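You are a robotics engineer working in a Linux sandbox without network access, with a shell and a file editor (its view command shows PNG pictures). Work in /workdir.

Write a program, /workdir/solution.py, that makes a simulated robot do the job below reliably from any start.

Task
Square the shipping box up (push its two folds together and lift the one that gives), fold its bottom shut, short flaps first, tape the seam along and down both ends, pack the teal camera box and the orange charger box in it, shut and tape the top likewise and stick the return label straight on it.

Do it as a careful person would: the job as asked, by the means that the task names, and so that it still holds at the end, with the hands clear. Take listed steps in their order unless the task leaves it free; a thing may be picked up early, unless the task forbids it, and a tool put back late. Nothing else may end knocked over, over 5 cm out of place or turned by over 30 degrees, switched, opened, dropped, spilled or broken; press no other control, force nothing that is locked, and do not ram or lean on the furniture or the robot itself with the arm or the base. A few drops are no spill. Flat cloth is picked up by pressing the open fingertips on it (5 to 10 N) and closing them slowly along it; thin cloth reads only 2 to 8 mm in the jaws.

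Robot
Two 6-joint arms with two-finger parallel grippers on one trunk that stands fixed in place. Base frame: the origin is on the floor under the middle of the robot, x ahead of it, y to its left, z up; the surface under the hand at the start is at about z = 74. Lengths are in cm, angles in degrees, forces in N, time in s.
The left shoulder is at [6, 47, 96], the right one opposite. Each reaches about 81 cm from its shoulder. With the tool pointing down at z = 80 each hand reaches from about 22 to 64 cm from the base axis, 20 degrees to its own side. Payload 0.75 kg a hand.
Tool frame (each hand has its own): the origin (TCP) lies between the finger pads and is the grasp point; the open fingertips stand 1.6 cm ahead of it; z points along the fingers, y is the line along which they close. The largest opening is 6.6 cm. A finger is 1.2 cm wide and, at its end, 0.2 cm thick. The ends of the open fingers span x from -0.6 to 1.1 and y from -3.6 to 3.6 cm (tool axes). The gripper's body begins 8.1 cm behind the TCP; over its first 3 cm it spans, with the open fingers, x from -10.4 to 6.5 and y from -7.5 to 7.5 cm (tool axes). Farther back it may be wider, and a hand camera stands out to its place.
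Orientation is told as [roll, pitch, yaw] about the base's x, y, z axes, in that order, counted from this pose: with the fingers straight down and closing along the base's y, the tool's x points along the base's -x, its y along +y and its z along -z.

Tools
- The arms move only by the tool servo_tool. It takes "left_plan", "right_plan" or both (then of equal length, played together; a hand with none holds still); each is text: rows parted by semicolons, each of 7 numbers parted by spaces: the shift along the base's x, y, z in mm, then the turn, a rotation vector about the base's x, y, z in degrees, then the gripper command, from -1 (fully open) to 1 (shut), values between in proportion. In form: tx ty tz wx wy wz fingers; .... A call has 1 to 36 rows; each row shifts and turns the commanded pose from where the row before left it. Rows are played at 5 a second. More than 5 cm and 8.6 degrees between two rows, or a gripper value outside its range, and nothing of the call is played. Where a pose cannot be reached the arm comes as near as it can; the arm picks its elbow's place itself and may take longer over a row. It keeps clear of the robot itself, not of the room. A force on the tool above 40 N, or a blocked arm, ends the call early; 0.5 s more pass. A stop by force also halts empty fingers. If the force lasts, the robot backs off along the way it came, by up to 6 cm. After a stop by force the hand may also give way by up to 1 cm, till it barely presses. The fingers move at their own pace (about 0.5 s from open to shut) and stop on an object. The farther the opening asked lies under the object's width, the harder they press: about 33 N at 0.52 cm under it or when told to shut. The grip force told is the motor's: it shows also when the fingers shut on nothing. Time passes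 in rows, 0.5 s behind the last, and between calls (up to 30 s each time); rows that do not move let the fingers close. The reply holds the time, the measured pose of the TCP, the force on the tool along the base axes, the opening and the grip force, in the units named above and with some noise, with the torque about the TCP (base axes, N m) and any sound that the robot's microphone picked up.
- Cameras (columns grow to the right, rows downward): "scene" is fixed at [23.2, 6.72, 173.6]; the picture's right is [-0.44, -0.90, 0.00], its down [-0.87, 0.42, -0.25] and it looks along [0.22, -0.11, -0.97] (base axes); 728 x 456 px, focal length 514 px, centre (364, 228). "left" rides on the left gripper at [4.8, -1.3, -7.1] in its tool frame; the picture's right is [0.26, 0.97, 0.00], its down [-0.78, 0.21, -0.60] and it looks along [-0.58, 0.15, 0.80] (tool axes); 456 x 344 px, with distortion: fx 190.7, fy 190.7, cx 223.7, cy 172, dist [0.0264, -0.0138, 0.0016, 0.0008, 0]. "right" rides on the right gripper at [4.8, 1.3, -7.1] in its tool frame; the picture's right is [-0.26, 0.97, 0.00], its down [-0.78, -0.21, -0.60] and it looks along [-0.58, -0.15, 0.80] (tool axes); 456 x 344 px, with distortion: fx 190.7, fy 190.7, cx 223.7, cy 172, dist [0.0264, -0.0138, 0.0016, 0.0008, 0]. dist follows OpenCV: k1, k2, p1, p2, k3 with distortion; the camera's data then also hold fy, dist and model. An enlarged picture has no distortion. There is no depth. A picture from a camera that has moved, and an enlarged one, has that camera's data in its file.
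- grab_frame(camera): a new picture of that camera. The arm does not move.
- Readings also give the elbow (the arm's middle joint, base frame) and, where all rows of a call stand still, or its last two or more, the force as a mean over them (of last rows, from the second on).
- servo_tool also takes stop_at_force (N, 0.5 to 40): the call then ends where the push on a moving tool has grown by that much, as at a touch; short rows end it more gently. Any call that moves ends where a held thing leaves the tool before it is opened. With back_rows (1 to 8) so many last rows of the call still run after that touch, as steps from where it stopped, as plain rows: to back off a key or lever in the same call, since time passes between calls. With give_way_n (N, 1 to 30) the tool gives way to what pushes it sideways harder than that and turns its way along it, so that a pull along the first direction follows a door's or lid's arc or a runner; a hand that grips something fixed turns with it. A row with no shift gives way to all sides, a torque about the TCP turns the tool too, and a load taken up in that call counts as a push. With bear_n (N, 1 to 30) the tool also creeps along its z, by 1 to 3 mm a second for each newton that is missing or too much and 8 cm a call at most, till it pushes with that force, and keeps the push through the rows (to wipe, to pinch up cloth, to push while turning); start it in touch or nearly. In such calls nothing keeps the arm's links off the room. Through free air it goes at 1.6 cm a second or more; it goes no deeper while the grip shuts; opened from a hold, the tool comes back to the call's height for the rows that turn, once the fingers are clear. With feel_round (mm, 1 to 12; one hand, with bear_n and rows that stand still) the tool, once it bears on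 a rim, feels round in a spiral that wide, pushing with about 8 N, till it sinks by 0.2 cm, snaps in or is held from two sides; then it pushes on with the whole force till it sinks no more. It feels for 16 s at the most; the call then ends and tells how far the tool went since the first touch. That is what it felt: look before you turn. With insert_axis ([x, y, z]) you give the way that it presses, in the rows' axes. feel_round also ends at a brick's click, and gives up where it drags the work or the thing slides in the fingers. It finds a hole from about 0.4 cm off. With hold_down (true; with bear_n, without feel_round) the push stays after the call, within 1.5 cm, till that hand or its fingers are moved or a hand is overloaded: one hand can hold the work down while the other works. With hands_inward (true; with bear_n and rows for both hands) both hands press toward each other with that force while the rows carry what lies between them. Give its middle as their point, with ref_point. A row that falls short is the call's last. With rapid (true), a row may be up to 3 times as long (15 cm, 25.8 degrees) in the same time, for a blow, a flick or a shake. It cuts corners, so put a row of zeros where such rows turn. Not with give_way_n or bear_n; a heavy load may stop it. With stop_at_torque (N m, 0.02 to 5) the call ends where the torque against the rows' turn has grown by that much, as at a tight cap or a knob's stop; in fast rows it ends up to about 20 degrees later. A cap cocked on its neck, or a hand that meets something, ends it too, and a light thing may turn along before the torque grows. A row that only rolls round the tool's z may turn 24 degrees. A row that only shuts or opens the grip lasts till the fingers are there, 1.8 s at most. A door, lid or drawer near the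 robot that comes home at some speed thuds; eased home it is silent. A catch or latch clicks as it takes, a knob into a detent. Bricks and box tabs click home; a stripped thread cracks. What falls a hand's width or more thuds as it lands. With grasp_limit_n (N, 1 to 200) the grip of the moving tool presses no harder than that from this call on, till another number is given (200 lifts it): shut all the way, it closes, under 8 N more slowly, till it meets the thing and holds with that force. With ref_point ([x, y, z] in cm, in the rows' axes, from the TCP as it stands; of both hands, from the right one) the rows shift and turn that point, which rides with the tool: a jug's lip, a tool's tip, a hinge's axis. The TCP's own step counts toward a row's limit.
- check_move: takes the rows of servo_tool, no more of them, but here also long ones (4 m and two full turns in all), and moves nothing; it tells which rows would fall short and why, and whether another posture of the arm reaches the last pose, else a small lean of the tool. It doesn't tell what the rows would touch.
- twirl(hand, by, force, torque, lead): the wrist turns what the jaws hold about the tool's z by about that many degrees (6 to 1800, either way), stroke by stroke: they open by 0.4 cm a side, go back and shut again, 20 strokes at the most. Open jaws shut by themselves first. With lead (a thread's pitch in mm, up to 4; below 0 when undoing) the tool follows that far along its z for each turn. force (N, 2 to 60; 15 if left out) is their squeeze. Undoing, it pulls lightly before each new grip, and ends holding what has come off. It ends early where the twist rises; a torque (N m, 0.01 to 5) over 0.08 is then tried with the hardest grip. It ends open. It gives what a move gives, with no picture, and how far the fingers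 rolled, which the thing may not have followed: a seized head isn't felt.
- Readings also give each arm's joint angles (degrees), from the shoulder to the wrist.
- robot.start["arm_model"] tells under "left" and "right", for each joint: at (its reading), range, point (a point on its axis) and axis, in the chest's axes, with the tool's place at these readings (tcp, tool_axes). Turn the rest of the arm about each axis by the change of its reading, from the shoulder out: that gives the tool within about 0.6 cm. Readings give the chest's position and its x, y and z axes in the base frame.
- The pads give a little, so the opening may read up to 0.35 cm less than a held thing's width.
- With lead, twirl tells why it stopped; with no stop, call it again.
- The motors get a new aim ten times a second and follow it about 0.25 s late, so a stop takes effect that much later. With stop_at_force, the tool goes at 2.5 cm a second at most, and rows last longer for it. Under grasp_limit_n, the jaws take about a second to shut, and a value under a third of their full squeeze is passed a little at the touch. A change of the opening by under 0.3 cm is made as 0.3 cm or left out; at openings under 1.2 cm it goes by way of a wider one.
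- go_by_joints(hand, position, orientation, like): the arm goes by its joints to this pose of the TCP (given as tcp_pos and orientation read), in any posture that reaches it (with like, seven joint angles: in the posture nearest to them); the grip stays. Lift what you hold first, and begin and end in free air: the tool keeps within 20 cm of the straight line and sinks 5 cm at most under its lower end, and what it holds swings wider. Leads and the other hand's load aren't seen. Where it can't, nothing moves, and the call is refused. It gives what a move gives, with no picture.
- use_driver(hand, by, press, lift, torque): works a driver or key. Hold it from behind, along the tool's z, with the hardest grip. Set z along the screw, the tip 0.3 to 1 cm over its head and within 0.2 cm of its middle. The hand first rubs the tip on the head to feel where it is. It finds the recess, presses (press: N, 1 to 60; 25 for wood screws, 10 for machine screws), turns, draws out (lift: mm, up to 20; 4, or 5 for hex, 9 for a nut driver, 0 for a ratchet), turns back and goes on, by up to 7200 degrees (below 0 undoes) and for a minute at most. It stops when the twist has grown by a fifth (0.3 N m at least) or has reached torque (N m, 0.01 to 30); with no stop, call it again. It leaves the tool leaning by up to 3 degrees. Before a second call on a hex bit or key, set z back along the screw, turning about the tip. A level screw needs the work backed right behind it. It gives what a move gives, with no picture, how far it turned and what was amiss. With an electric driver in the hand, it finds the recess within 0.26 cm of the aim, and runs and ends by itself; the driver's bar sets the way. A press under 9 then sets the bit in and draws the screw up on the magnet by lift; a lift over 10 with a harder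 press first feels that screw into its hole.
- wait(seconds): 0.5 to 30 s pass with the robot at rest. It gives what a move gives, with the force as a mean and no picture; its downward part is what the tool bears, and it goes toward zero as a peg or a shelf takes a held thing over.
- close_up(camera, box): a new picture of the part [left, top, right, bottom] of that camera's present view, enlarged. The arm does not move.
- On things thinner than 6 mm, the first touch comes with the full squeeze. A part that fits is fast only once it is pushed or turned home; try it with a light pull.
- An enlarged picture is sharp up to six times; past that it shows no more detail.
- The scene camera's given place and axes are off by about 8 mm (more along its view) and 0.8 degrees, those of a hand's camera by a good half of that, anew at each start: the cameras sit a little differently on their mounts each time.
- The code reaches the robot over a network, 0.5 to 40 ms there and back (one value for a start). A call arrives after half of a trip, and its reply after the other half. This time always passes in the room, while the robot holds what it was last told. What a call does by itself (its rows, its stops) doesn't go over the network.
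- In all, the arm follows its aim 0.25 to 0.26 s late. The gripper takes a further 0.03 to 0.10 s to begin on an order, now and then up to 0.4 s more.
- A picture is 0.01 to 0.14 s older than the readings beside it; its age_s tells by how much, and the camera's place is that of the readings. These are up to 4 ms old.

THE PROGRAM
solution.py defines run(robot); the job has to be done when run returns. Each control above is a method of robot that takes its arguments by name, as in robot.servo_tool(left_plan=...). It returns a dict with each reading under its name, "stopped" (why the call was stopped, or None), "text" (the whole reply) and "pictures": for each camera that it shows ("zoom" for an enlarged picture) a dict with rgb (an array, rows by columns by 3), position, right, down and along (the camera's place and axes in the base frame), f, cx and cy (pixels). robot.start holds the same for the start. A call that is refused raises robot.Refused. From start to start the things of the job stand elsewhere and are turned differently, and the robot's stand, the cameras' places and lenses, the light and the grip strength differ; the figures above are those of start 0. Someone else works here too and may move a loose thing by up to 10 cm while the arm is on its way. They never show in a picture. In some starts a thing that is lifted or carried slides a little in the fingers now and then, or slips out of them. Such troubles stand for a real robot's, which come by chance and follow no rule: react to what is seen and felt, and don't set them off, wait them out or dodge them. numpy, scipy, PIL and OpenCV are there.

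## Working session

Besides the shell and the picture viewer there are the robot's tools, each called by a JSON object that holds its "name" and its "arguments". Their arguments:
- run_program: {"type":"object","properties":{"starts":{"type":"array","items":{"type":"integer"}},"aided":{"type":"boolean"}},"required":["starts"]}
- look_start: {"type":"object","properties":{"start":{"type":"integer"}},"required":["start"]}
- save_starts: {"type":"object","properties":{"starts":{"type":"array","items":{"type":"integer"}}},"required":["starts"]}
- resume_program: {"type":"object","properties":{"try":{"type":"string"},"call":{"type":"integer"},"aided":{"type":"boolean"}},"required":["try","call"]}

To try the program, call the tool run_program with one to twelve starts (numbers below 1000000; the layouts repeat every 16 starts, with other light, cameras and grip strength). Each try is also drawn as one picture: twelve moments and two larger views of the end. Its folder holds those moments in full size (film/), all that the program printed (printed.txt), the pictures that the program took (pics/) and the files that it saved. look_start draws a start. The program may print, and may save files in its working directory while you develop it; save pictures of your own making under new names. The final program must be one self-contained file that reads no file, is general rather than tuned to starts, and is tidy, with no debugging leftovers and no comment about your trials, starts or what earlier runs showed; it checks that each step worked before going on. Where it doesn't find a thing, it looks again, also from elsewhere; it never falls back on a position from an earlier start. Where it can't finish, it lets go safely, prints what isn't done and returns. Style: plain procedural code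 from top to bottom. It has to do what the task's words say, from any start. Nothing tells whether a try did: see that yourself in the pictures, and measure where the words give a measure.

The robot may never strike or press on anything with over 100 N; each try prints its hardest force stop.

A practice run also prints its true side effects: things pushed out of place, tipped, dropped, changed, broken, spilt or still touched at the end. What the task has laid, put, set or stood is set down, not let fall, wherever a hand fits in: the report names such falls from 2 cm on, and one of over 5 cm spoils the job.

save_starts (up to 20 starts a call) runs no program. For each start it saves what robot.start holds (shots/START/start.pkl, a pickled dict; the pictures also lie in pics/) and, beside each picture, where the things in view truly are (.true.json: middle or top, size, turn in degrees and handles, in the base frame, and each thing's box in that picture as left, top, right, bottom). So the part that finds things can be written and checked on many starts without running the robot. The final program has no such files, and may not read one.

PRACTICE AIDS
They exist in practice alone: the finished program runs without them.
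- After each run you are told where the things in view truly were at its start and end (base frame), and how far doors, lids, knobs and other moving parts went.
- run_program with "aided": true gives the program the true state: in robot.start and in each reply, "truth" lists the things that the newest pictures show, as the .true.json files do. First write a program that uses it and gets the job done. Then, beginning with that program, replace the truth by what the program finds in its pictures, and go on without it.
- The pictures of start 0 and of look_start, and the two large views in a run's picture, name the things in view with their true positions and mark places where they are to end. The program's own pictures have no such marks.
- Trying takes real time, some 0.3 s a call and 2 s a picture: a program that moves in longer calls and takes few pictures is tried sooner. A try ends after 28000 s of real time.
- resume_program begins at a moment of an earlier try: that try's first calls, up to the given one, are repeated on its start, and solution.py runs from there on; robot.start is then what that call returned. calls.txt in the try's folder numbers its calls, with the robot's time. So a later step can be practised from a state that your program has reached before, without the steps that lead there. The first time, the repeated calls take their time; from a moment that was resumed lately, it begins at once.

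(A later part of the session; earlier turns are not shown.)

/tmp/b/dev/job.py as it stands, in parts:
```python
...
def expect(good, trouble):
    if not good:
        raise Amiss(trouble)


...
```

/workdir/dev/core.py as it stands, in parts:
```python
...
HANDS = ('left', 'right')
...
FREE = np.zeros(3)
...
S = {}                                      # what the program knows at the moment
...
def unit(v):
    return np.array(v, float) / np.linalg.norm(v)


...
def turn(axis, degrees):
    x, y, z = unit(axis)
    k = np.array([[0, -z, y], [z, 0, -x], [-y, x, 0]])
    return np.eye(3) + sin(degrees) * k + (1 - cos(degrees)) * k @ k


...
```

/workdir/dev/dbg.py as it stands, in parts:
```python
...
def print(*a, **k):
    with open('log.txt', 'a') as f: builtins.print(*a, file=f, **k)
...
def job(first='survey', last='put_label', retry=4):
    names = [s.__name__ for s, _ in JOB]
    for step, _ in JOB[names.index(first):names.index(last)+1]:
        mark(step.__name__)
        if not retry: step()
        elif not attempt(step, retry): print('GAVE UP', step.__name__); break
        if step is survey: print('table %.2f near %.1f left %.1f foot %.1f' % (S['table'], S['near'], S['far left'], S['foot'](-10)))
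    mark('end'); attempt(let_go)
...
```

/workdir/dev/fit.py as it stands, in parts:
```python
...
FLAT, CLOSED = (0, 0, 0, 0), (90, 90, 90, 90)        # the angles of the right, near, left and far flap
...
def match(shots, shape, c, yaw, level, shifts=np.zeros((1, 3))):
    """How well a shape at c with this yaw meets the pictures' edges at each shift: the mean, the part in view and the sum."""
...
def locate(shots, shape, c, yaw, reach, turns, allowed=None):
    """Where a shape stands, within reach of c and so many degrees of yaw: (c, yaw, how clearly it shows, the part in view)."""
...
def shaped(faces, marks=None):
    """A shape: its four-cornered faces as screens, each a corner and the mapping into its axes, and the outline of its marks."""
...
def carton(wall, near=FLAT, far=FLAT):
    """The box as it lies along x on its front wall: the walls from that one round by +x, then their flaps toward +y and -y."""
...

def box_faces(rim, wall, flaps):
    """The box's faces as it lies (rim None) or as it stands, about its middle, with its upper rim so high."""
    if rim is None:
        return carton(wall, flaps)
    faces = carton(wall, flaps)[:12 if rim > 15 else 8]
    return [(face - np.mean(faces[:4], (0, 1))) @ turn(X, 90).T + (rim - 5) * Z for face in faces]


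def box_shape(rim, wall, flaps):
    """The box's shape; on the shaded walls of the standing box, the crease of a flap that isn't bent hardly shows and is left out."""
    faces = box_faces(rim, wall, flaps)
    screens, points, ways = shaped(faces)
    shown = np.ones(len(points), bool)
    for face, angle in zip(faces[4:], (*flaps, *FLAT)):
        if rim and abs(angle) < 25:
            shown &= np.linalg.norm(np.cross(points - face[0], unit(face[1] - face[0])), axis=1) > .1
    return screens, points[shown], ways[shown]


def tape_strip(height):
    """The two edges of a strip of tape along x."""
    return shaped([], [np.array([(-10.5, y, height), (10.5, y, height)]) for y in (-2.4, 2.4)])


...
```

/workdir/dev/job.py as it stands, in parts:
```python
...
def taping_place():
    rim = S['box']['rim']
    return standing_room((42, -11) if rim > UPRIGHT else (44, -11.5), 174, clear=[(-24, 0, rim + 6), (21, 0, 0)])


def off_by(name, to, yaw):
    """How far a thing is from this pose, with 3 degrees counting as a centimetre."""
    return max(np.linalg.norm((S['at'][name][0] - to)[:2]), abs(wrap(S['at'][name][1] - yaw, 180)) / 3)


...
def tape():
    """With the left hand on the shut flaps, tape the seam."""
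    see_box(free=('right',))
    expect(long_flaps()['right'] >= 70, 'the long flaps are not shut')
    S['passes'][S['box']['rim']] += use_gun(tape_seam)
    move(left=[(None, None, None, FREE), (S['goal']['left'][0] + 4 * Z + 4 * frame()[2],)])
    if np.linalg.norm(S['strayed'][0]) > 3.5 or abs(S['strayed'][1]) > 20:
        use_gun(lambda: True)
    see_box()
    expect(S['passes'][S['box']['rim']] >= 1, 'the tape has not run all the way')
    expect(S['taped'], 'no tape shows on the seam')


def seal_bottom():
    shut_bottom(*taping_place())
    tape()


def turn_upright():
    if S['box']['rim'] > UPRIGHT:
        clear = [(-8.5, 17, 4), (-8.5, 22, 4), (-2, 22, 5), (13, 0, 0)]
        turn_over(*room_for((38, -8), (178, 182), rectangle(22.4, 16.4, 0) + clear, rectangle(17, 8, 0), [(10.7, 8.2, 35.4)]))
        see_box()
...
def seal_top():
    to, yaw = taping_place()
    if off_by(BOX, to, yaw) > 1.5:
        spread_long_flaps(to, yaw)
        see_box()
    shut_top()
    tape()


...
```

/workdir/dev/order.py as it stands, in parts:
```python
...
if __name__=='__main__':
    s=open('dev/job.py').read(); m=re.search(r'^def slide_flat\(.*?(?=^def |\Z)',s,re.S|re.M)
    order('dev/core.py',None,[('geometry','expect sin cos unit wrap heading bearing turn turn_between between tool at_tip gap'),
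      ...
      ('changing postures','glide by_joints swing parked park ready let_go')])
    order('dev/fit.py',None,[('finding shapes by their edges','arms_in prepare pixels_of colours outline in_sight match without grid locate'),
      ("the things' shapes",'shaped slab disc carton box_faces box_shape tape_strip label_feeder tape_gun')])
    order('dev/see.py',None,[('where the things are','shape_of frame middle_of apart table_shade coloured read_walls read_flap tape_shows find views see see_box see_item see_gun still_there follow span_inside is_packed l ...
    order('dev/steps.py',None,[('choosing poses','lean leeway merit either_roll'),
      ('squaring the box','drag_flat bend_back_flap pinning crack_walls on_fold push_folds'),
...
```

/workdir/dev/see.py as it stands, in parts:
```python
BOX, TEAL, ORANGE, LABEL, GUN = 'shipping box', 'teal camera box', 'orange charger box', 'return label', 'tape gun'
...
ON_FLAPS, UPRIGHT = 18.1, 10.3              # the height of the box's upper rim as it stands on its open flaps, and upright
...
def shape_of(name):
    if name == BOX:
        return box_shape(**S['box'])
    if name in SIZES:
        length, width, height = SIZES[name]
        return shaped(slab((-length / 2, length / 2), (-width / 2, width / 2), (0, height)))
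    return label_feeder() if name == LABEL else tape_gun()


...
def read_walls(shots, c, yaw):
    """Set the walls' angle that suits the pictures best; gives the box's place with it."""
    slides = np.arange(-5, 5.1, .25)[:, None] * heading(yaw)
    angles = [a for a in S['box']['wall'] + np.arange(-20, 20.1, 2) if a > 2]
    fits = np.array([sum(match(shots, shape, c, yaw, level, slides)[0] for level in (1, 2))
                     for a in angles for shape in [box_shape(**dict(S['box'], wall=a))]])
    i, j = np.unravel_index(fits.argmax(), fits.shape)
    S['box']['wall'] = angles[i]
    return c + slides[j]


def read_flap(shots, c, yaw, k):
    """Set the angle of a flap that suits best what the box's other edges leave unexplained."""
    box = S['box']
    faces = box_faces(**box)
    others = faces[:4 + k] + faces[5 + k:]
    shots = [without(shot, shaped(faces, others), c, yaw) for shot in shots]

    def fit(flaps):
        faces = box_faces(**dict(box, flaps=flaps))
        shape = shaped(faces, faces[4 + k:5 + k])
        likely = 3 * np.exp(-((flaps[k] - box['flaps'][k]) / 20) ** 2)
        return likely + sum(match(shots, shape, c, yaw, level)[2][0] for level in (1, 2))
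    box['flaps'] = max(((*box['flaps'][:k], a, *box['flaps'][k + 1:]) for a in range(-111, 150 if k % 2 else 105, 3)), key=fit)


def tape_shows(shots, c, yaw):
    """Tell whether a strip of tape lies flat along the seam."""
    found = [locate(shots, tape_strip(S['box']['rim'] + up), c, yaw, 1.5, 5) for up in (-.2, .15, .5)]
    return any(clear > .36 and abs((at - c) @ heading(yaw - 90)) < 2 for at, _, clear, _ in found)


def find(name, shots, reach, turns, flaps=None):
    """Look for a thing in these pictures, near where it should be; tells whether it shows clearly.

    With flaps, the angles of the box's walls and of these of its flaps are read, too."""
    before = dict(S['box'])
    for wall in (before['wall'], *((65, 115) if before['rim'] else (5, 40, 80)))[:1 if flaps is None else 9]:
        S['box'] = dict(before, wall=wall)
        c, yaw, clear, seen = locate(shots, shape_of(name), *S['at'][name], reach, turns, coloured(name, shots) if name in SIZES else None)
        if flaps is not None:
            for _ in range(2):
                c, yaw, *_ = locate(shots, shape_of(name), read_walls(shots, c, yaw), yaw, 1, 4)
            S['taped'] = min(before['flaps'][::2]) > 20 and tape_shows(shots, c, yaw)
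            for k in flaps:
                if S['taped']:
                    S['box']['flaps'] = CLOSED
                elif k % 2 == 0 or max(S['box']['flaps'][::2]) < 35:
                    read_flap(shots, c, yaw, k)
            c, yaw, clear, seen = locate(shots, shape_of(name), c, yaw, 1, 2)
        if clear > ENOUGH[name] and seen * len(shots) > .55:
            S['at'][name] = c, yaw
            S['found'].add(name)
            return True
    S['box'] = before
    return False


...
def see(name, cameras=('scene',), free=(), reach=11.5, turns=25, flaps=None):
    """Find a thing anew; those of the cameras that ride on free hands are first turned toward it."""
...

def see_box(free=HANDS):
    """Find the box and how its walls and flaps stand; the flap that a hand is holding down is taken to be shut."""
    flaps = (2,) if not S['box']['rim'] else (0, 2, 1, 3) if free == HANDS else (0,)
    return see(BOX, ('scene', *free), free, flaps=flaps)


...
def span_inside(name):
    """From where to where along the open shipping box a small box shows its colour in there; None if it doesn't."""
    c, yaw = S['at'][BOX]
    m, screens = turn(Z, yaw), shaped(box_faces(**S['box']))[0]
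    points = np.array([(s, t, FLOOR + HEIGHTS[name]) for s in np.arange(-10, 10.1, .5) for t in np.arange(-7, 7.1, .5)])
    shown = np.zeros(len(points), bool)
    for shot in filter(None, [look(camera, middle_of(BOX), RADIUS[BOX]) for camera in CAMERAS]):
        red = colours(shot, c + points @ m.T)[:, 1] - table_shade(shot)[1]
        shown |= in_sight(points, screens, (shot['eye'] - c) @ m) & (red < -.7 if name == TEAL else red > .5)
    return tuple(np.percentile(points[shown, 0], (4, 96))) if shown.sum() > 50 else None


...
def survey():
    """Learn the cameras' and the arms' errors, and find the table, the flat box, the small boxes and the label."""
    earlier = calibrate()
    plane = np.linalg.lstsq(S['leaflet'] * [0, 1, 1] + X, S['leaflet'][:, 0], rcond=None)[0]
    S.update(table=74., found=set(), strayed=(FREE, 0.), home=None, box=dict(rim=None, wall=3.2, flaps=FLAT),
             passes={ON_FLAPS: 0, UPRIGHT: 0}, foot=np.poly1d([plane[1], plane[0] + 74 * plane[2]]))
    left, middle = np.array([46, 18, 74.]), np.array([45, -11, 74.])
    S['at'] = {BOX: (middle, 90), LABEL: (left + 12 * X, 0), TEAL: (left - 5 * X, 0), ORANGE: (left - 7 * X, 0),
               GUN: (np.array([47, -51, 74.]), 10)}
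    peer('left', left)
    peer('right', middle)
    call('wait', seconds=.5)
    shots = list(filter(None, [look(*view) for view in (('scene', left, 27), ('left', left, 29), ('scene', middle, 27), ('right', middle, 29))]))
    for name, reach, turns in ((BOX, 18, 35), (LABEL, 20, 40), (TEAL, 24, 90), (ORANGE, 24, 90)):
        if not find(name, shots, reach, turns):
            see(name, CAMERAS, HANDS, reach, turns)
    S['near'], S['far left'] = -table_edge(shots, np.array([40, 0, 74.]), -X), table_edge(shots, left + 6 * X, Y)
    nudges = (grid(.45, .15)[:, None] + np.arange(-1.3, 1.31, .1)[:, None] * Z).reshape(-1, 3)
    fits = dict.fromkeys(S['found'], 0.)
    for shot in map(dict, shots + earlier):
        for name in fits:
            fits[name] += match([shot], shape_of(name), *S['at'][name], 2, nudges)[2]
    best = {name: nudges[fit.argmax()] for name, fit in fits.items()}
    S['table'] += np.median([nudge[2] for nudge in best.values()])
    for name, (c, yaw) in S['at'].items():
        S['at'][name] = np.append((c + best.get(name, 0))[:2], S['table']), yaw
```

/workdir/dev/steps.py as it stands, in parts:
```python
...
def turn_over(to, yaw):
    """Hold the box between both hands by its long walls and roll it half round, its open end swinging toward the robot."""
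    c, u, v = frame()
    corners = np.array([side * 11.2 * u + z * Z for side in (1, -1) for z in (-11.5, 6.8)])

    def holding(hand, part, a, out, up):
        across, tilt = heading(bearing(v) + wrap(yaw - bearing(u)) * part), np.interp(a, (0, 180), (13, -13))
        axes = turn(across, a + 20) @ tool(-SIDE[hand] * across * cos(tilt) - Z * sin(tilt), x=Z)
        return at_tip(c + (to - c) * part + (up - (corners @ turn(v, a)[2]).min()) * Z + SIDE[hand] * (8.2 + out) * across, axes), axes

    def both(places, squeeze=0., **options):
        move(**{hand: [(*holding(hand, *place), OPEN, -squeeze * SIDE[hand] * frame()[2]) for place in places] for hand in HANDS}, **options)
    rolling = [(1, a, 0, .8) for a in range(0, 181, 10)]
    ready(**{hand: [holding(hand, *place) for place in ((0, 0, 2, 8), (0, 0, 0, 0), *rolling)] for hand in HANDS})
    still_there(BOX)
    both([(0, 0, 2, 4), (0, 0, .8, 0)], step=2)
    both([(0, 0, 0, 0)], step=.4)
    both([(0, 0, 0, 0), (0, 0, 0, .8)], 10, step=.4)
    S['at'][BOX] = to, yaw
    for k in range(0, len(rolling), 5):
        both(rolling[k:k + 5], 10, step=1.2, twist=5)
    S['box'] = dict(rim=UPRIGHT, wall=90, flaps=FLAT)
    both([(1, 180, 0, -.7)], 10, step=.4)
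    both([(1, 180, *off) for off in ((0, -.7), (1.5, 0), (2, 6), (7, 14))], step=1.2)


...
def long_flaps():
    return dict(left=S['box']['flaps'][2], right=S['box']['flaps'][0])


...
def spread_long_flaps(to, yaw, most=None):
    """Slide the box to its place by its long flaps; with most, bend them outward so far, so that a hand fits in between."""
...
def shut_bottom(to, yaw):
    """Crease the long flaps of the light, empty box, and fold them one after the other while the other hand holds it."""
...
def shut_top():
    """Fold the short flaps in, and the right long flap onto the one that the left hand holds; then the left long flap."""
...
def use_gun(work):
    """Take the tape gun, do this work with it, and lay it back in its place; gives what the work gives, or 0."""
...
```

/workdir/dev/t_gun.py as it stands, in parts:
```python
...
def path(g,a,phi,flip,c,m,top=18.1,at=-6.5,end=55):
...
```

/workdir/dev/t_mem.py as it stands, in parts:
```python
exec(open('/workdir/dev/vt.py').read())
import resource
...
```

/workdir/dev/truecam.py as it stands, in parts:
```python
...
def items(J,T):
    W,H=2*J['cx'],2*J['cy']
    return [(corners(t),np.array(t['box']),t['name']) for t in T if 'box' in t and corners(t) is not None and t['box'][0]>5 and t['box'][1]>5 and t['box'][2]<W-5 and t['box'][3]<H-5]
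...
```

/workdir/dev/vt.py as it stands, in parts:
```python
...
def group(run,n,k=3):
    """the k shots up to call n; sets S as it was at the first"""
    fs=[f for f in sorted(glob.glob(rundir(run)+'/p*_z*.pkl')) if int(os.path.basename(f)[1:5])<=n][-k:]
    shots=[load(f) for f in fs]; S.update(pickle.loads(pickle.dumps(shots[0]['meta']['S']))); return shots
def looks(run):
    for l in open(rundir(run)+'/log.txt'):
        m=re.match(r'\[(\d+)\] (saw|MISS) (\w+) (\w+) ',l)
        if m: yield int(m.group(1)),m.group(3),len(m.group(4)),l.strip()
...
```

```bash
cd /workdir && python3 - <<'E'
import re
def rep(f,a,b,n=1):
    s=open(f).read(); assert s.count(a)>=1,(f,a); 
    if n==1: assert s.count(a)==1,(f,a,s.count(a))
    open(f,'w').write(s.replace(a,b))
rep('dev/fit.py','''def box_faces(rim, wall, flaps):
    """The box's faces as it lies (rim None) or as it stands, about its middle, with its upper rim so high."""
    if rim is None:
        return carton(wall, flaps)
    faces = carton(wall, flaps)[:12 if rim > 15 else 8]
    return [(face - np.mean(faces[:4], (0, 1))) @ turn(X, 90).T + (rim - 5) * Z for face in faces]


def box_shape(rim, wall, flaps):
    """The box's shape; on the shaded walls of the standing box, the crease of a flap that isn't bent hardly shows and is left out."""
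    faces = box_faces(rim, wall, flaps)
    screens, points, ways = shaped(faces)
    shown = np.ones(len(points), bool)
    for face, angle in zip(faces[4:], (*flaps, *FLAT)):
        if rim and abs(angle) < 25:
            shown &= np.linalg.norm(np.cross(points - face[0], unit(face[1] - face[0])), axis=1) > .1
    return screens, points[shown], ways[shown]


def tape_strip(height):
    """The two edges of a strip of tape along x."""
    return shaped([], [np.array([(-10.5, y, height), (10.5, y, height)]) for y in (-2.4, 2.4)])
''','''def box_faces(box):
    """The box's faces as it lies (rim None) or as it stands, about its middle, with its upper rim so high."""
    faces = carton(box['wall'], box['flaps'])
    if box['rim'] is None:
        return faces
    return [(face - np.mean(faces[:4], (0, 1))) @ turn(X, 90).T + (box['rim'] - 5) * Z for face in faces[:12 if box['rim'] > 15 else 8]]


def tape_edges(height):
    """The two edges of a strip of tape along x."""
    return [np.array([(-10.5, y, height), (10.5, y, height)]) for y in (-2.4, 2.4)]


def box_shape(box):
    """The box's shape, without the flaps that lie under others or under tape.

    On the shaded walls of the standing box, the crease of a flap that isn't bent hardly shows and is left out, too."""
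    faces = box_faces(box)
    under = (4, 5, 6, 7) if box['taped'] else (5, 7) if min(box['flaps'][::2]) > 70 else ()
    marks = [face for k, face in enumerate(faces) if k not in under] + (tape_edges(box['rim'] + .15) if box['taped'] else [])
    screens, points, ways = shaped(faces, marks)
    shown = np.ones(len(points), bool)
    for face, angle in zip(faces[4:], (*box['flaps'], *FLAT)):
        if box['rim'] and abs(angle) < 25:
            shown &= np.linalg.norm(np.cross(points - face[0], unit(face[1] - face[0])), axis=1) > .1
    return screens, points[shown], ways[shown]
''')
rep('dev/see.py',"return box_shape(**S['box'])","return box_shape(S['box'])")
rep('dev/see.py',"[box_shape(**dict(S['box'], wall=a))]","[box_shape(dict(S['box'], wall=a))]")
rep('dev/see.py',"faces = box_faces(**box)","faces = box_faces(box)")
rep('dev/see.py',"faces = box_faces(**dict(box, flaps=flaps))","faces = box_faces(dict(box, flaps=flaps))")
rep('dev/see.py',"shaped(box_faces(**S['box']))","shaped(box_faces(S['box']))")
rep('dev/see.py',"locate(shots, tape_strip(S['box']['rim'] + up), c, yaw, 1.5, 5)","locate(shots, shaped([], tape_edges(S['box']['rim'] + up)), c, yaw, 1.5, 5)")
rep('dev/see.py','''    before = dict(S['box'])
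    for wall in (before['wall'], *((65, 115) if before['rim'] else (5, 40, 80)))[:1 if flaps is None else 9]:
''','''    before = dict(S['box'])
    skewed = () if flaps is None or S['passes'][ON_FLAPS] else (65, 115) if before['rim'] else (5, 40, 80)
    for wall in (before['wall'], *skewed):
''')
rep('dev/see.py','''            S['taped'] = min(before['flaps'][::2]) > 20 and tape_shows(shots, c, yaw)
            for k in flaps:
                if S['taped']:
''','''            S['box']['taped'] = min(before['flaps'][::2]) > 20 and tape_shows(shots, c, yaw)
            for k in flaps:
                if S['box']['taped']:
''')
rep('dev/see.py',"box=dict(rim=None, wall=3.2, flaps=FLAT),","box=dict(rim=None, wall=3.2, flaps=FLAT, taped=False),")
rep('dev/steps.py',"dict(rim=UPRIGHT, wall=90, flaps=FLAT)","dict(rim=UPRIGHT, wall=90, flaps=FLAT, taped=False)")
rep('dev/job.py','''    S['passes'][S['box']['rim']] += use_gun(tape_seam)
''','''    S['passes'][S['box']['rim']] += use_gun(tape_seam)
    S['box'].update(flaps=CLOSED, taped=S['passes'][S['box']['rim']] > 0)
''')
rep('dev/job.py','''    expect(S['taped'], 'no tape shows on the seam')


def seal_bottom():
    shut_bottom(*taping_place())
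    tape()
''','''    expect(S['box']['taped'], 'no tape shows on the seam')


def is_sealed():
    return S['box']['taped'] and S['passes'][S['box']['rim']] >= 1


def seal_bottom():
    if not is_sealed():
        shut_bottom(*taping_place())
        tape()
''')
rep('dev/job.py','''    if off_by(BOX, to, yaw) > 1.5:
        spread_long_flaps(to, yaw)
        see_box()
    shut_top()
    tape()
''','''    if off_by(BOX, to, yaw) > 1.5 and max(long_flaps().values()) < 35:
        spread_long_flaps(to, yaw)
        see_box()
    if not is_sealed():
        shut_top()
        tape()
''')
E
grep -n "taped" dev/*.py | grep -v "^dev/e[0-9]" | grep -v steps_old | cut -c1-200; cat dev/dbg.py; cat dev/stub.py; cat d; cat build.py
```

```text
dev/fit.py:187:    under = (4, 5, 6, 7) if box['taped'] else (5, 7) if min(box['flaps'][::2]) > 70 else ()
dev/fit.py:188:    marks = [face for k, face in enumerate(faces) if k not in under] + (tape_edges(box['rim'] + .15) if box['taped'] else [])
dev/job.py:141:    S['box'].update(flaps=CLOSED, taped=S['passes'][S['box']['rim']] > 0)
dev/job.py:147:    expect(S['box']['taped'], 'no tape shows on the seam')
dev/job.py:151:    return S['box']['taped'] and S['passes'][S['box']['rim']] >= 1
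dev/see.py:111:            S['box']['taped'] = min(before['flaps'][::2]) > 20 and tape_shows(shots, c, yaw)
dev/see.py:113:                if S['box']['taped']:
dev/see.py:245:    S.update(table=74., found=set(), strayed=(FREE, 0.), home=None, box=dict(rim=None, wall=3.2, flaps=FLAT, taped=False),
dev/steps.py:251:    S['box'] = dict(rim=UPRIGHT, wall=90, flaps=FLAT, taped=False)
# ---- development helpers
import json, pickle, os, builtins, time, sys, re, traceback
np.set_printoptions(precision=2, suppress=True, linewidth=200)
D = {'n': 0}
_m = re.search(r'start(\d+)', os.getcwd()); START = int(_m.group(1)) if _m else 0
def print(*a, **k):
    with open('log.txt', 'a') as f: builtins.print(*a, file=f, **k)
def f1(v, n=1): return ' '.join(f'{x:.{n}f}' for x in v)
def where():
    skip = ('call', 'move', 'go', 'shift', 'set_grip', 'g', '<lambda>', '<listcomp>', '<genexpr>', 'where', 'attempt', 'run', 'exp', 'job', '<module>', 'glide')
    fr = [f for f in traceback.extract_stack() if f.filename == where.__code__.co_filename and f.name not in skip]
    return '/'.join(f.name for f in fr[1:4] or fr) + (':%d' % fr[min(len(fr)-1, 1)].lineno if fr else '')
_call = call
def call(name, **kw):
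    try: r = _call(name, **kw)
    except Amiss as e:
        D['n'] += 1; print(f"[{D['n']}] REFUSED", name, str(e)[:100], where()); raise
    D['n'] += 1; D['heard'] = D.get('heard', '')+str(r.get('heard') or '')
    if 'truth' in r: D['truth'] = {t['name']: t for t in r['truth']}; D.setdefault('all', {}).update(D['truth'])
    if 'left_tcp_pos' in r:
        with open('data.jsonl', 'a') as f:
            f.write(json.dumps({'n': D['n'], 'name': name, 'by': where(), 'kw': {k: v for k, v in kw.items() if 'plan' not in k}, 'push': {h: np.array(S['push'][h]).tolist() for h in HANDS},
                                'pose': {h: pose(h)[0].tolist() for h in HANDS},
                                'goal': {h: [np.array(S['goal'][h][0]).tolist(), S['goal'][h][1].tolist()] for h in HANDS}, 'r': {k: v for k, v in r.items() if k not in ('pictures',)}})+'\n')
        for l in r['text'].split('\n'):
            if l and not l.startswith(('left_', 'right_', 'left joints', 'right joints', 'chest', 'clock', 'stops so', 'heard: rip')): print(f"[{D['n']}] >>", l[:150], '@', where())
    if name == 'grab_frame': cv2.imwrite(f"p{D['n']:04d}_{kw['camera'][0]}.png", r['pictures'][kw['camera']]['rgb'][..., ::-1])
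    return r
_look = look
def look(camera, point, radius):
    shot = _look(camera, point, radius)
    if shot:
        nm = f"p{D['n']:04d}_z{camera[0]}"; cv2.imwrite(nm+'.png', shot['rgb'][..., ::-1]); D['shots'] = D.get('shots', [])[-5:]+[nm]
        pickle.dump(({k: v for k, v in shot.items() if k != 'rgb'}, dict(truth=D.get('truth'), all=D.get('all'), tag=where(), point=point, S={k: S.get(k) for k in ('shoulder', 'offset', 'at', 'box', 'size', 'table', 'found', 'foot')})), open(nm+'.pkl', 'wb'))
        shot['name'] = nm
    return shot
def true_box():
    T = D.get('truth') or {}; s = ''
    if BOX in T:
        t = T[BOX]; s += f"c={f1(t['centre'])} yaw={t['yaw']:.0f} tilt={t['tilt']}"
    ab = {'left': 'L', 'right': 'R', 'front': 'F', 'back': 'K', 'wall': 'w', 'top': 't', 'bottom': 'b', 'flap': ''}
    return s+' '+' '.join(sorted((''.join(ab[w] for w in n.split()[2:])[::-1]+f"={t['now']:.0f}") for n, t in T.items() if 'now' in t and abs(t['now']) >= .5))
def true_of(name):
    if name == BOX: return true_box()
    t = (D.get('truth') or {}).get({GUN: 'red tape gun'}.get(name, name))
    return t and f"{f1(t['centre'])} yaw={t['yaw']} tilt={t['tilt']}"
_locate = locate
def locate(*a, **k):
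    r = D['located'] = _locate(*a, **k); return r
_find = find
def find(name, shots, *a, **k):
    ok = _find(name, shots, *a, **k); c, yaw, clear, seen = D['located']
    b = S['box']
    print(f"[{D['n']}] {'saw' if ok else 'MISS'} {name.split()[0]} {''.join(s['camera'][0] for s in shots)} {f1(c[:2])} {yaw:.0f} q={clear:.2f}/{seen:.2f}", f"w{b['wall']:.0f} f{f1(b['flaps'], 0)}" if name == BOX else '', '| T', true_of(name))
    return ok
_still = still_there
def still_there(name, *cameras):
    c = S['at'][name][0]; D['located'] = None
    try: _still(name, *cameras)
    finally:
        if D['located']:
            h, _, clear, seen = D['located']
            if clear < ENOUGH[name]+.03 or np.linalg.norm(h-c) > .5: print(f"[{D['n']}] still {name.split()[0]} d={f1((h-c)[:2])} q={clear:.2f}/{seen:.2f}")
def show(hands=HANDS, tag=''):
    r = S['now']
    for h in ([hands] if isinstance(hands, str) else hands):
        p, R = pose(h); c, Rc = S['goal'][h]
        print(f"[{D['n']}]{tag} {h[0].upper()} p={f1(p)} e={f1(p-c)} eR={f1(turn_between(Rc, R), 0)} F={f1(r[h+'_contact_force'], 0)} w={r[h+'_width']}")
def snap(cam='scene'): return call('grab_frame', camera=cam)['pictures'][cam]
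def tr(tag=''): print(f"[{D['n']}] T{tag}", true_box())
def mark(tag='end', quiet=False):
    pickle.dump(({k: v for k, v in S.items() if k not in ('robot', 'cameras', 'now')} | {'now': {k: v for k, v in S['now'].items() if k not in ('pictures', 'truth')}}, D), open(f'state_{tag}.pkl', 'wb'))
    if not quiet: print('MARK', tag, D['n'], 't=%.0f' % S['now']['clock'])
def marked(name):
    f = globals()[name]
    def g(*a, **k):
        D['count'] = D.get('count', {}); D['count'][name] = D['count'].get(name, 0)+1
        mark(f"{name}{D['count'][name]}", True); return f(*a, **k)
    globals()[name] = g
for _n in ('drag_flat bend_back_flap crack_walls push_folds stand_up carry crease_short_flaps fold_short_flaps shut_bottom shut_top push_long_flap hold_seam take_gun tape_seam return_gun '
           'turn_over spread_long_flaps pack set_aside take_label stick_label tape').split(): marked(_n)
_tape_seam = tape_seam
def tape_seam():
    D['heard'] = ''; ok = _tape_seam(); print(f"[{D['n']}] tape", ok, D['heard'].replace('rip', 'r').replace('snap', 'S').replace(', ', ''), 'grip %.0f' % S['now']['right_grasp_force']); return ok
_room = room_for
def room_for(*a, **k):
    r = _room(*a, **k); print('  room', f1(r[0][:2]), round(r[1])); return r
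def init(robot):
    if RESUME:
        s, d = pickle.load(open(RESUME, 'rb')); S.update(s); D.update(d); S['robot'] = robot; S['cameras'] = pickle.load(open(D['cameras'], 'rb')); S.setdefault('passes', {ON_FLAPS: 0, UPRIGHT: 0})
    else:
        begin(robot); D['cameras'] = os.path.abspath('cameras.pkl'); pickle.dump(S['cameras'], open('cameras.pkl', 'wb')); D['truth'] = {t['name']: t for t in robot.start.get('truth', [])}
def job(first='survey', last='put_label', retry=4):
    names = [s.__name__ for s, _ in JOB]
    for step, _ in JOB[names.index(first):names.index(last)+1]:
        mark(step.__name__)
        if not retry: step()
        elif not attempt(step, retry): print('GAVE UP', step.__name__); break
        if step is survey: print('table %.2f near %.1f left %.1f foot %.1f' % (S['table'], S['near'], S['far left'], S['foot'](-10)))
    mark('end'); attempt(let_go)
def run(robot):
    t = time.time()
    try: init(robot); exp(robot)
    except Exception:
        print('\n'.join(l.strip()[:150] for l in traceback.format_exc().split('\n')[-11:] if l.strip() and '^' not in l and '~' not in l)); mark('crash')
    print('real', round(time.time()-t))
    _call('close_up', camera='scene', box=[0, 0, 24, 15])
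def shown(name):
    f = globals()[name]
    def g(*a, **k):
        r = f(*a, **k); print(f"[{D['n']}] {name}", r, D.get('located') and 'q=%.2f' % D['located'][2]); return r
    globals()[name] = g
shown('span_inside'); shown('label_waits'); shown('label_on_box')
TABLE = 74.
def see_lying():
    snap(); tr(); t = truth()['shipping box']; u = -heading(t['yaw'])
    return np.array([*t['centre'][:2], TABLE]), u, np.cross(u, Z)
def see_wall():
    return ang('left wall')
def see_standing():
    snap(); tr(); T = truth(); t = T['shipping box']; u = -heading(t['yaw'])
    u = u*np.sign(u@heading(150)); v = np.cross(u, Z); front = np.array(t['centre'])
    side = np.sign((np.array(T.get('shipping box inside', D['all']['shipping box inside'])['top'])-front)@v)
    mid = front+8.15*side*v
    if 'shipping box back wall' in T: mid = (front+T['shipping box back wall']['centre'])/2
    return np.array([*mid[:2], TABLE]), u, v


def see_gun():
    t = D.get('all', {}).get('red tape gun') or {'centre': [49.7, -45.2, 76.9], 'yaw': 17}
    return np.array(t['centre']), heading(t['yaw'])
def gun_in_hand(look=True):
    if look: snap()
    if 'red tape gun' not in truth(): snap('right')
    if 'red tape gun' not in truth(): snap('left')
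    if 'red tape gun' not in truth(): print('gun unseen'); return D.setdefault('inhand', (turn(Y, -60)@[0, -3.3, 20.5], turn(Y, -60)))
    t = truth()['red tape gun']; p, R = pose('right'); c = np.array(t['centre']); d = R.T@(c-np.array(t['handles'][0]))
    s = S['gun_side']; a = unit([d[0], 0, d[2]]); G = tool(a, y=s*Y); pry = math.degrees(math.asin(s*d[1]/np.linalg.norm(d)))-10.25
    G = turn(G[:, 0], -pry)@G; rol = R.T@(c-p)+G@[0, -5, 14]
    print(f"[{D['n']}] gun phi={math.degrees(math.atan2(s*d[0], d[2])):.0f} pry={pry:.0f} h={f1(R.T@(np.array(t['handles'][0])-p))} roller={f1(p+R@rol)} w={S['now']['right_width']} F={f1(force('right'), 0)}")
    D['inhand'] = rol, G
    return rol, G
SIZE = {'teal camera box': (11.5, 5, 4.2), 'orange charger box': (9, 5, 3.4)}
def see_item(name):
    snap(); t = D['all'][name]
    return np.array([*t['centre'][:2], TABLE]), heading(t['yaw'])


def see_label():
    snap(); t = D['all']['return label']
    return np.array(t['centre']), np.cross(Z, heading(t['yaw']))
#!/bin/bash
cd /workdir; python3 dry.py "$@" | sed 's/drag_flat: L table [-0-9.]*;//; s/let_go: L table [-0-9.]*;//; s/push_folds: L table [-0-9.]*;//; s/fold_short_flaps: . other arm [12][.0-9]*;\?//g; s/  */ /g; s/^\(== [0-9]* t=[0-9]*\).*/\1/' | tr '\n' ' ' | sed 's/==/\n/g'; echo
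#!/usr/bin/env python3
"""build.py exp.py [try tag]  -> solution.py = libs + dbg + exp ; prints try and call for resume_program"""
import sys,re,pickle,glob,os
exp=open(sys.argv[1]).read(); res='None'
if len(sys.argv)>2:
    d=sorted(glob.glob(f'runs/{sys.argv[2]}*'))[0]; f=os.path.abspath(f"{d}/state_{sys.argv[3] if len(sys.argv)>3 else 'end'}.pkl")
    print('RESUME',d.split('/')[1],'call',pickle.load(open(f,'rb'))[1]['n']); res=repr(f)
libs=re.search(r'#LIBS (.*)',exp); libs=libs.group(1).split() if libs else ['core','vision','fit','see','steps','job']
open('solution.py','w').write("\n\n".join(open(f'dev/{l}.py').read() for l in libs+['dbg'])+'\nRESUME='+res+'\nRESUME_AT='+repr(sys.argv[3] if len(sys.argv)>3 else None)+'\n'+exp)
compile(open('solution.py').read(),'solution.py','exec')
```

```bash
cd /workdir && python3 - <<'E'
def rep(f,a,b,n=1):
    s=open(f).read(); assert s.count(a)>=1,(f,a); 
    if n==1: assert s.count(a)==1,(f,a,s.count(a))
    open(f,'w').write(s.replace(a,b))
rep('dev/see.py',"skewed = () if flaps is None or S['passes'][ON_FLAPS] else (65, 115) if before['rim'] else (5, 40, 80)",
 "skewed = () if flaps is None or before['taped'] else {None: (5, 40, 80), ON_FLAPS: (65, 115), UPRIGHT: ()}[before['rim']]")
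rep('dev/see.py','''def see_box(free=HANDS):
    """Find the box and how its walls and flaps stand; the flap that a hand is holding down is taken to be shut."""
    flaps = (2,) if not S['box']['rim'] else (0, 2, 1, 3) if free == HANDS else (0,)
    return see(BOX, ('scene', *free), free, flaps=flaps)
''','''def is_sealed():
    return S['box']['passes'] >= 1


def see_box(free=HANDS):
    """Find the box and, till it is sealed, how its walls and flaps stand; a flap that a hand holds down is taken to be shut."""
    flaps = (2,) if not S['box']['rim'] else (0, 2, 1, 3) if free == HANDS else (0,)
    return see(BOX, ('scene', *free), free, flaps=None if is_sealed() else flaps)
''')
rep('dev/see.py','''    S.update(table=74., found=set(), strayed=(FREE, 0.), home=None, box=dict(rim=None, wall=3.2, flaps=FLAT, taped=False),
             passes={ON_FLAPS: 0, UPRIGHT: 0}, foot=np.poly1d([plane[1], plane[0] + 74 * plane[2]]))
''','''    S.update(table=74., found=set(), strayed=(FREE, 0.), home=None, foot=np.poly1d([plane[1], plane[0] + 74 * plane[2]]))
    S['box'] = dict(rim=None, wall=3.2, flaps=FLAT, taped=False, passes=0)
''')
rep('dev/steps.py',"flaps=FLAT, taped=False)","flaps=FLAT, taped=False, passes=0)")
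rep('dev/job.py','''    S['passes'][S['box']['rim']] += use_gun(tape_seam)
    S['box'].update(flaps=CLOSED, taped=S['passes'][S['box']['rim']] > 0)
''','''    ran = use_gun(tape_seam)
    S['box'].update(flaps=CLOSED, taped=S['box']['taped'] or ran > 0)
''')
rep('dev/job.py','''    expect(S['passes'][S['box']['rim']] >= 1, 'the tape has not run all the way')
    expect(S['box']['taped'], 'no tape shows on the seam')


def is_sealed():
    return S['box']['taped'] and S['passes'][S['box']['rim']] >= 1


def seal_bottom():
    if not is_sealed():
        shut_bottom(*taping_place())
        tape()
''','''    expect(S['box']['taped'], 'no tape shows on the seam')
    S['box']['passes'] += ran
    expect(is_sealed(), 'the tape has not run all the way')


def seal_bottom():
    shut_bottom(*taping_place())
    tape()
''')
rep('dev/job.py','''    if not is_sealed():
        shut_top()
        tape()
''','''    shut_top()
    tape()
''')
rep('dev/dbg.py',"; S.setdefault('passes', {ON_FLAPS: 0, UPRIGHT: 0})","; S['box'] = {'taped': False, 'passes': 0, **S['box']} if 'box' in S else None")
rep('dev/vt.py',"S.update(pickle.loads(pickle.dumps(shots[0]['meta']['S']))); return shots","S.update(pickle.loads(pickle.dumps(shots[0]['meta']['S']))); S['box']={'taped':False,'passes':0,**(S['box'] or {})}; return shots")
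E
grep -n "passes\|taped" dry.py | head; cat > /tmp/b.py <<'E'
exec(open('/workdir/dev/vt.py').read())
for d in sorted(glob.glob('/workdir/runs/121_*')+glob.glob('/workdir/runs/120_*')+glob.glob('/workdir/runs/119_*')):
    run=os.path.basename(d)
    if not os.path.exists(d+'/log.txt'): continue
    L=list(looks(run)); row=[]
    for i,(n,name,k,l) in enumerate(L):
        if name!='shipping' or i<2: continue
        post=L[i-1][1]=='tape' and L[i-2][1]=='tape'
        pre=i+1<len(L) and L[i+1][1]=='tape' and k==2
        if not(post or pre): continue
        shots=group(run,n,k); c0=S['at'][BOX][0]
        if post: S['box'].update(flaps=CLOSED,taped=True)
        ok=find(BOX,shots,11.5,25,(0,2,1,3) if post else (0,))
        c,yaw=S['at'][BOX]
        q=match(shots,shape_of(BOX),c,yaw,2)[0][0]
        t=max(locate(shots, shaped([], tape_edges(S['box']['rim'] + up)), c, yaw, 1.5, 5)[2] for up in (-.2,.15,.5))
        row.append('%s%s d%.1f q%.2f t%.2f f%d'%('POST' if post else 'pre','' if ok else ' MISS',np.linalg.norm(c-c0),q,t,S['box']['flaps'][0]))
    if row: print(run[:12],' | '.join(row),flush=True)
E
time python3 /tmp/b.py
```

```text
40:                if n in ns['SIZES'] and ('move_item' in s.at or np.linalg.norm(S['at'][n][0]-S['at'][ns['BOX']][0])<9 or 'passes' in S and S['box']['rim']==10.3 and 'pack' not in s.at and 'open_top' not in s.at and 'turn' not in s.at): continue
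73:        S.update(passes={18.1:0,10.3:0},table=74.,found=set(),strayed=(np.zeros(3),0.),home=None,box=dict(rim=None,wall=3.2,flaps=(0,0,0,0)),foot=np.poly1d([0,f]),near=e); S['far left']=l
78:    ns['views']=views; ns['find']=lambda *a:(S['box'].update(wall=np.float64(S['box']['wall'])),True)[1]; ns['still_there']=lambda *a:None; ns['follow']=lambda n,*a:ns['frame'](n); ns['label_waits']=lambda:None; ns['label_on_box']=lambda:0; S['taped']=True; ns['span_inside']=lambda n:None; ns['see_item']=ns['frame']; ns['mark']=lambda *a:None
119_start20 pre d0.4 q0.34 t0.29 f81 | POST d0.6 q0.38 t0.67 f90 | pre d0.2 q0.31 t0.32 f78 | POST d0.4 q0.36 t0.68 f90
119_start23 pre d0.2 q0.37 t0.30 f81 | POST d1.7 q0.40 t0.65 f90 | pre d0.1 q0.34 t0.31 f81 | POST d0.3 q0.38 t0.66 f90
119_start32 pre d0.3 q0.38 t0.33 f84 | POST d1.1 q0.40 t0.63 f90 | pre d0.2 q0.35 t0.32 f84 | POST d0.3 q0.36 t0.65 f90
119_start40 pre d0.4 q0.36 t0.31 f81 | POST d0.0 q0.40 t0.57 f90 | pre d0.3 q0.34 t0.32 f81 | POST d0.4 q0.35 t0.61 f90
119_start41 pre d0.1 q0.41 t0.28 f84 | POST d0.8 q0.42 t0.55 f90 | pre d0.3 q0.37 t0.29 f81 | POST d0.5 q0.40 t0.59 f90
119_start44 pre d0.6 q0.33 t0.25 f81 | POST d1.6 q0.43 t0.64 f90 | pre d0.2 q0.31 t0.27 f81 | POST d0.4 q0.40 t0.67 f90
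120_start18 pre d0.2 q0.35 t0.29 f81 | POST d0.5 q0.40 t0.62 f90 | pre d0.2 q0.35 t0.31 f81 | POST d0.3 q0.40 t0.66 f90
120_start27 pre d0.1 q0.37 t0.29 f81 | POST d0.4 q0.41 t0.57 f90 | pre d0.1 q0.36 t0.30 f81 | POST d0.4 q0.37 t0.62 f90
120_start30 pre d0.3 q0.33 t0.31 f81 | POST d0.7 q0.38 t0.62 f90 | pre d0.1 q0.34 t0.31 f81 | POST d0.4 q0.37 t0.66 f90
120_start42 pre d0.3 q0.32 t0.31 f84 | POST d1.8 q0.40 t0.55 f90 | pre d0.4 q0.34 t0.49 f90 | POST d1.8 q0.39 t0.60 f90 | pre d0.1 q0.35 t0.53 f90 | POST d0.5 q0.38 t0.60 f90 | pre d0.2 q0.34 t0.30 f81 | POST d1.2 q0.36 t0.60 f90
121_start17 pre d0.1 q0.39 t0.30 f81 | POST d0.3 q0.45 t0.66 f90 | pre d0.1 q0.37 t0.32 f81 | POST d0.3 q0.40 t0.69 f90
121_start21 pre d0.2 q0.32 t0.23 f81 | POST d0.1 q0.42 t0.64 f90 | pre d0.2 q0.32 t0.27 f81 | POST d0.5 q0.36 t0.66 f90
121_start22 pre d0.1 q0.32 t0.34 f81 | POST d0.3 q0.37 t0.65 f90 | pre d0.1 q0.31 t0.30 f81 | POST d0.3 q0.34 t0.67 f90
121_start29 pre d0.4 q0.33 t0.30 f81 | POST d0.3 q0.37 t0.60 f90 | pre d0.2 q0.32 t0.31 f84 | POST d0.4 q0.37 t0.63 f90
121_start3 pre d0.1 q0.31 t0.28 f81 | POST d0.2 q0.35 t0.60 f90 | pre d0.1 q0.29 t0.29 f78 | POST d0.4 q0.32 t0.61 f90
121_start7 pre d0.2 q0.33 t0.29 f81 | POST d1.2 q0.38 t0.61 f90 | pre d0.1 q0.34 t0.32 f81 | POST d0.7 q0.37 t0.65 f90
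real	2m45.996s
user	2m45.076s
sys	0m1.044s
```

```bash
cd /workdir && sed -i 's/return any(clear > .36 and abs/return any(clear > .43 and abs/' dev/see.py && sed -i "s/S.update(passes={18.1:0,10.3:0},/S.update(/; s/flaps=(0,0,0,0)),foot/flaps=(0,0,0,0),taped=False,passes=0),foot/; s/ S\['taped'\]=True;//; s/'passes' in S and/'box' in S and/" dry.py && cat > /tmp/c.py <<'E'
import glob,re,collections,numpy as np
Q=collections.defaultdict(list)
for d in sorted(sum((glob.glob(f'/workdir/runs/{k}_*') for k in (116,117,118,119,120,121)),[])):
    try: L=open(d+'/log.txt').read().split('\n')
    except: continue
    st=''
    for l in L:
        if l.startswith('MARK'): st=l.split()[1]
        if l.startswith('Trouble') and 'tape shows' in l: break
        m=re.match(r'\[(\d+)\] (saw|MISS) (\w+) (\w+) .*?q=([\d.]+)/([\d.]+)',l)
        if m: Q[(st,m.group(3),m.group(4)[:3],m.group(2))].append(float(m.group(5)))
        m=re.match(r'\[(\d+)\] still (\w+) .*?q=([\d.-]+)',l)
        if m: Q[(st,m.group(2),'still','')].append(float(m.group(3)))
        m=re.match(r'\[(\d+)\] label_on_box .*?q=([\d.-]+)',l)
        if m: Q[(st,'label_on_box','','')].append(float(m.group(2)))
for k,v in Q.items(): print(k,len(v),np.round(np.percentile(v,(0,10,50,100)),2))
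E
python3 /tmp/c.py
```

```text
('survey', 'shipping', 'sls', 'saw') 42 [0.25 0.27 0.3  0.34]
('survey', 'return', 'sls', 'saw') 42 [0.35 0.4  0.46 0.48]
('survey', 'teal', 'sls', 'saw') 42 [0.3  0.35 0.41 0.47]
('survey', 'orange', 'sls', 'saw') 42 [0.32 0.38 0.42 0.47]
('make_room', 'orange', 'sl', 'saw') 69 [0.36 0.39 0.43 0.48]
('make_room', 'orange', 'still', '') 3 [0.15 0.16 0.18 0.22]
('make_room', 'shipping', 'slr', 'saw') 40 [0.28 0.3  0.31 0.35]
('make_room', 'teal', 'sl', 'saw') 67 [0.34 0.38 0.42 0.51]
('loosen_creases', 'shipping', 'slr', 'saw') 57 [0.23 0.29 0.31 0.34]
('loosen_creases', 'shipping', 'sr', 'saw') 38 [0.27 0.29 0.3  0.34]
('square_up', 'shipping', 'slr', 'saw') 106 [0.18 0.25 0.28 0.33]
('stand_box', 'shipping', 'slr', 'saw') 60 [0.3  0.33 0.38 0.43]
('fold_bottom_short_flaps', 'shipping', 'slr', 'saw') 65 [0.33 0.35 0.38 0.42]
('seal_bottom', 'shipping', 's', 'saw') 70 [0.18 0.23 0.28 0.37]
('seal_bottom', 'shipping', 'sr', 'MISS') 2 [0.11 0.11 0.12 0.13]
('seal_bottom', 'shipping', 'srl', 'MISS') 6 [0.09 0.09 0.11 0.12]
('seal_bottom', 'shipping', 'slr', 'saw') 36 [0.18 0.2  0.23 0.38]
('seal_bottom', 'shipping', 'sr', 'saw') 38 [0.24 0.26 0.31 0.4 ]
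('seal_bottom', 'tape', 'sr', 'saw') 49 [0.25 0.36 0.4  0.46]
('turn_upright', 'shipping', 'slr', 'saw') 23 [0.2  0.3  0.35 0.38]
('open_top', 'shipping', 'slr', 'saw') 22 [0.26 0.3  0.34 0.39]
('pack_teal', 'teal', 'sl', 'saw') 23 [0.32 0.36 0.41 0.47]
('pack_teal', 'shipping', 'slr', 'saw') 24 [0.26 0.3  0.33 0.37]
('pack_teal', 'teal', 'slr', 'saw') 11 [0.23 0.24 0.28 0.32]
('pack_orange', 'orange', 'sl', 'saw') 24 [0.38 0.39 0.42 0.46]
('pack_orange', 'shipping', 'slr', 'saw') 24 [0.26 0.3  0.33 0.36]
('pack_orange', 'orange', 'slr', 'MISS') 1 [0.21 0.21 0.21 0.21]
('pack_orange', 'orange', 'slr', 'saw') 12 [0.23 0.23 0.24 0.28]
('seal_top', 'shipping', 'slr', 'saw') 47 [0.17 0.18 0.22 0.39]
('seal_top', 'shipping', 's', 'saw') 24 [0.21 0.25 0.3  0.36]
('seal_top', 'shipping', 'sr', 'saw') 24 [0.2  0.27 0.31 0.35]
('seal_top', 'tape', 'sr', 'saw') 40 [0.31 0.37 0.4  0.43]
('make_room', 'teal', 'l', 'saw') 2 [0.47 0.47 0.48 0.48]
('square_up', 'shipping', 'sr', 'saw') 1 [0.29 0.29 0.29 0.29]
('put_label', 'return', 'sl', 'saw') 21 [0.28 0.32 0.45 0.49]
('put_label', 'shipping', 'slr', 'saw') 22 [0.19 0.21 0.24 0.29]
('put_label', 'label_on_box', '', '') 20 [0.21 0.26 0.54 0.59]
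('seal_bottom', 'shipping', 's', 'MISS') 7 [0.11 0.14 0.17 0.28]
('seal_bottom', 'tape', 'still', '') 4 [0.19 0.2  0.22 0.36]
('make_room', 'teal', 'still', '') 1 [0.4 0.4 0.4 0.4]
('turn_upright', 'shipping', 'still', '') 6 [0.17 0.18 0.2  0.22]
('pack_teal', 'teal', 'slr', 'MISS') 3 [0.19 0.19 0.19 0.19]
('seal_bottom', 'tape', 'r', 'MISS') 1 [0.19 0.19 0.19 0.19]
('seal_bottom', 'tape', 'r', 'saw') 5 [0.36 0.36 0.38 0.43]
('seal_top', 'tape', 'r', 'saw') 4 [0.36 0.36 0.37 0.4 ]
('seal_top', 'tape', 'r', 'MISS') 1 [0.21 0.21 0.21 0.21]
('seal_top', 'tape', 'still', '') 2 [0.2  0.2  0.2  0.21]
('square_up', 'shipping', 'slr', 'MISS') 1 [0.09 0.09 0.09 0.09]
('square_up', 'shipping', 'still', '') 1 [0.21 0.21 0.21 0.21]
('pack_orange', 'orange', 'still', '') 2 [0.1  0.11 0.12 0.15]
('turn_upright', 'shipping', 's', 'saw') 1 [0.18 0.18 0.18 0.18]
```

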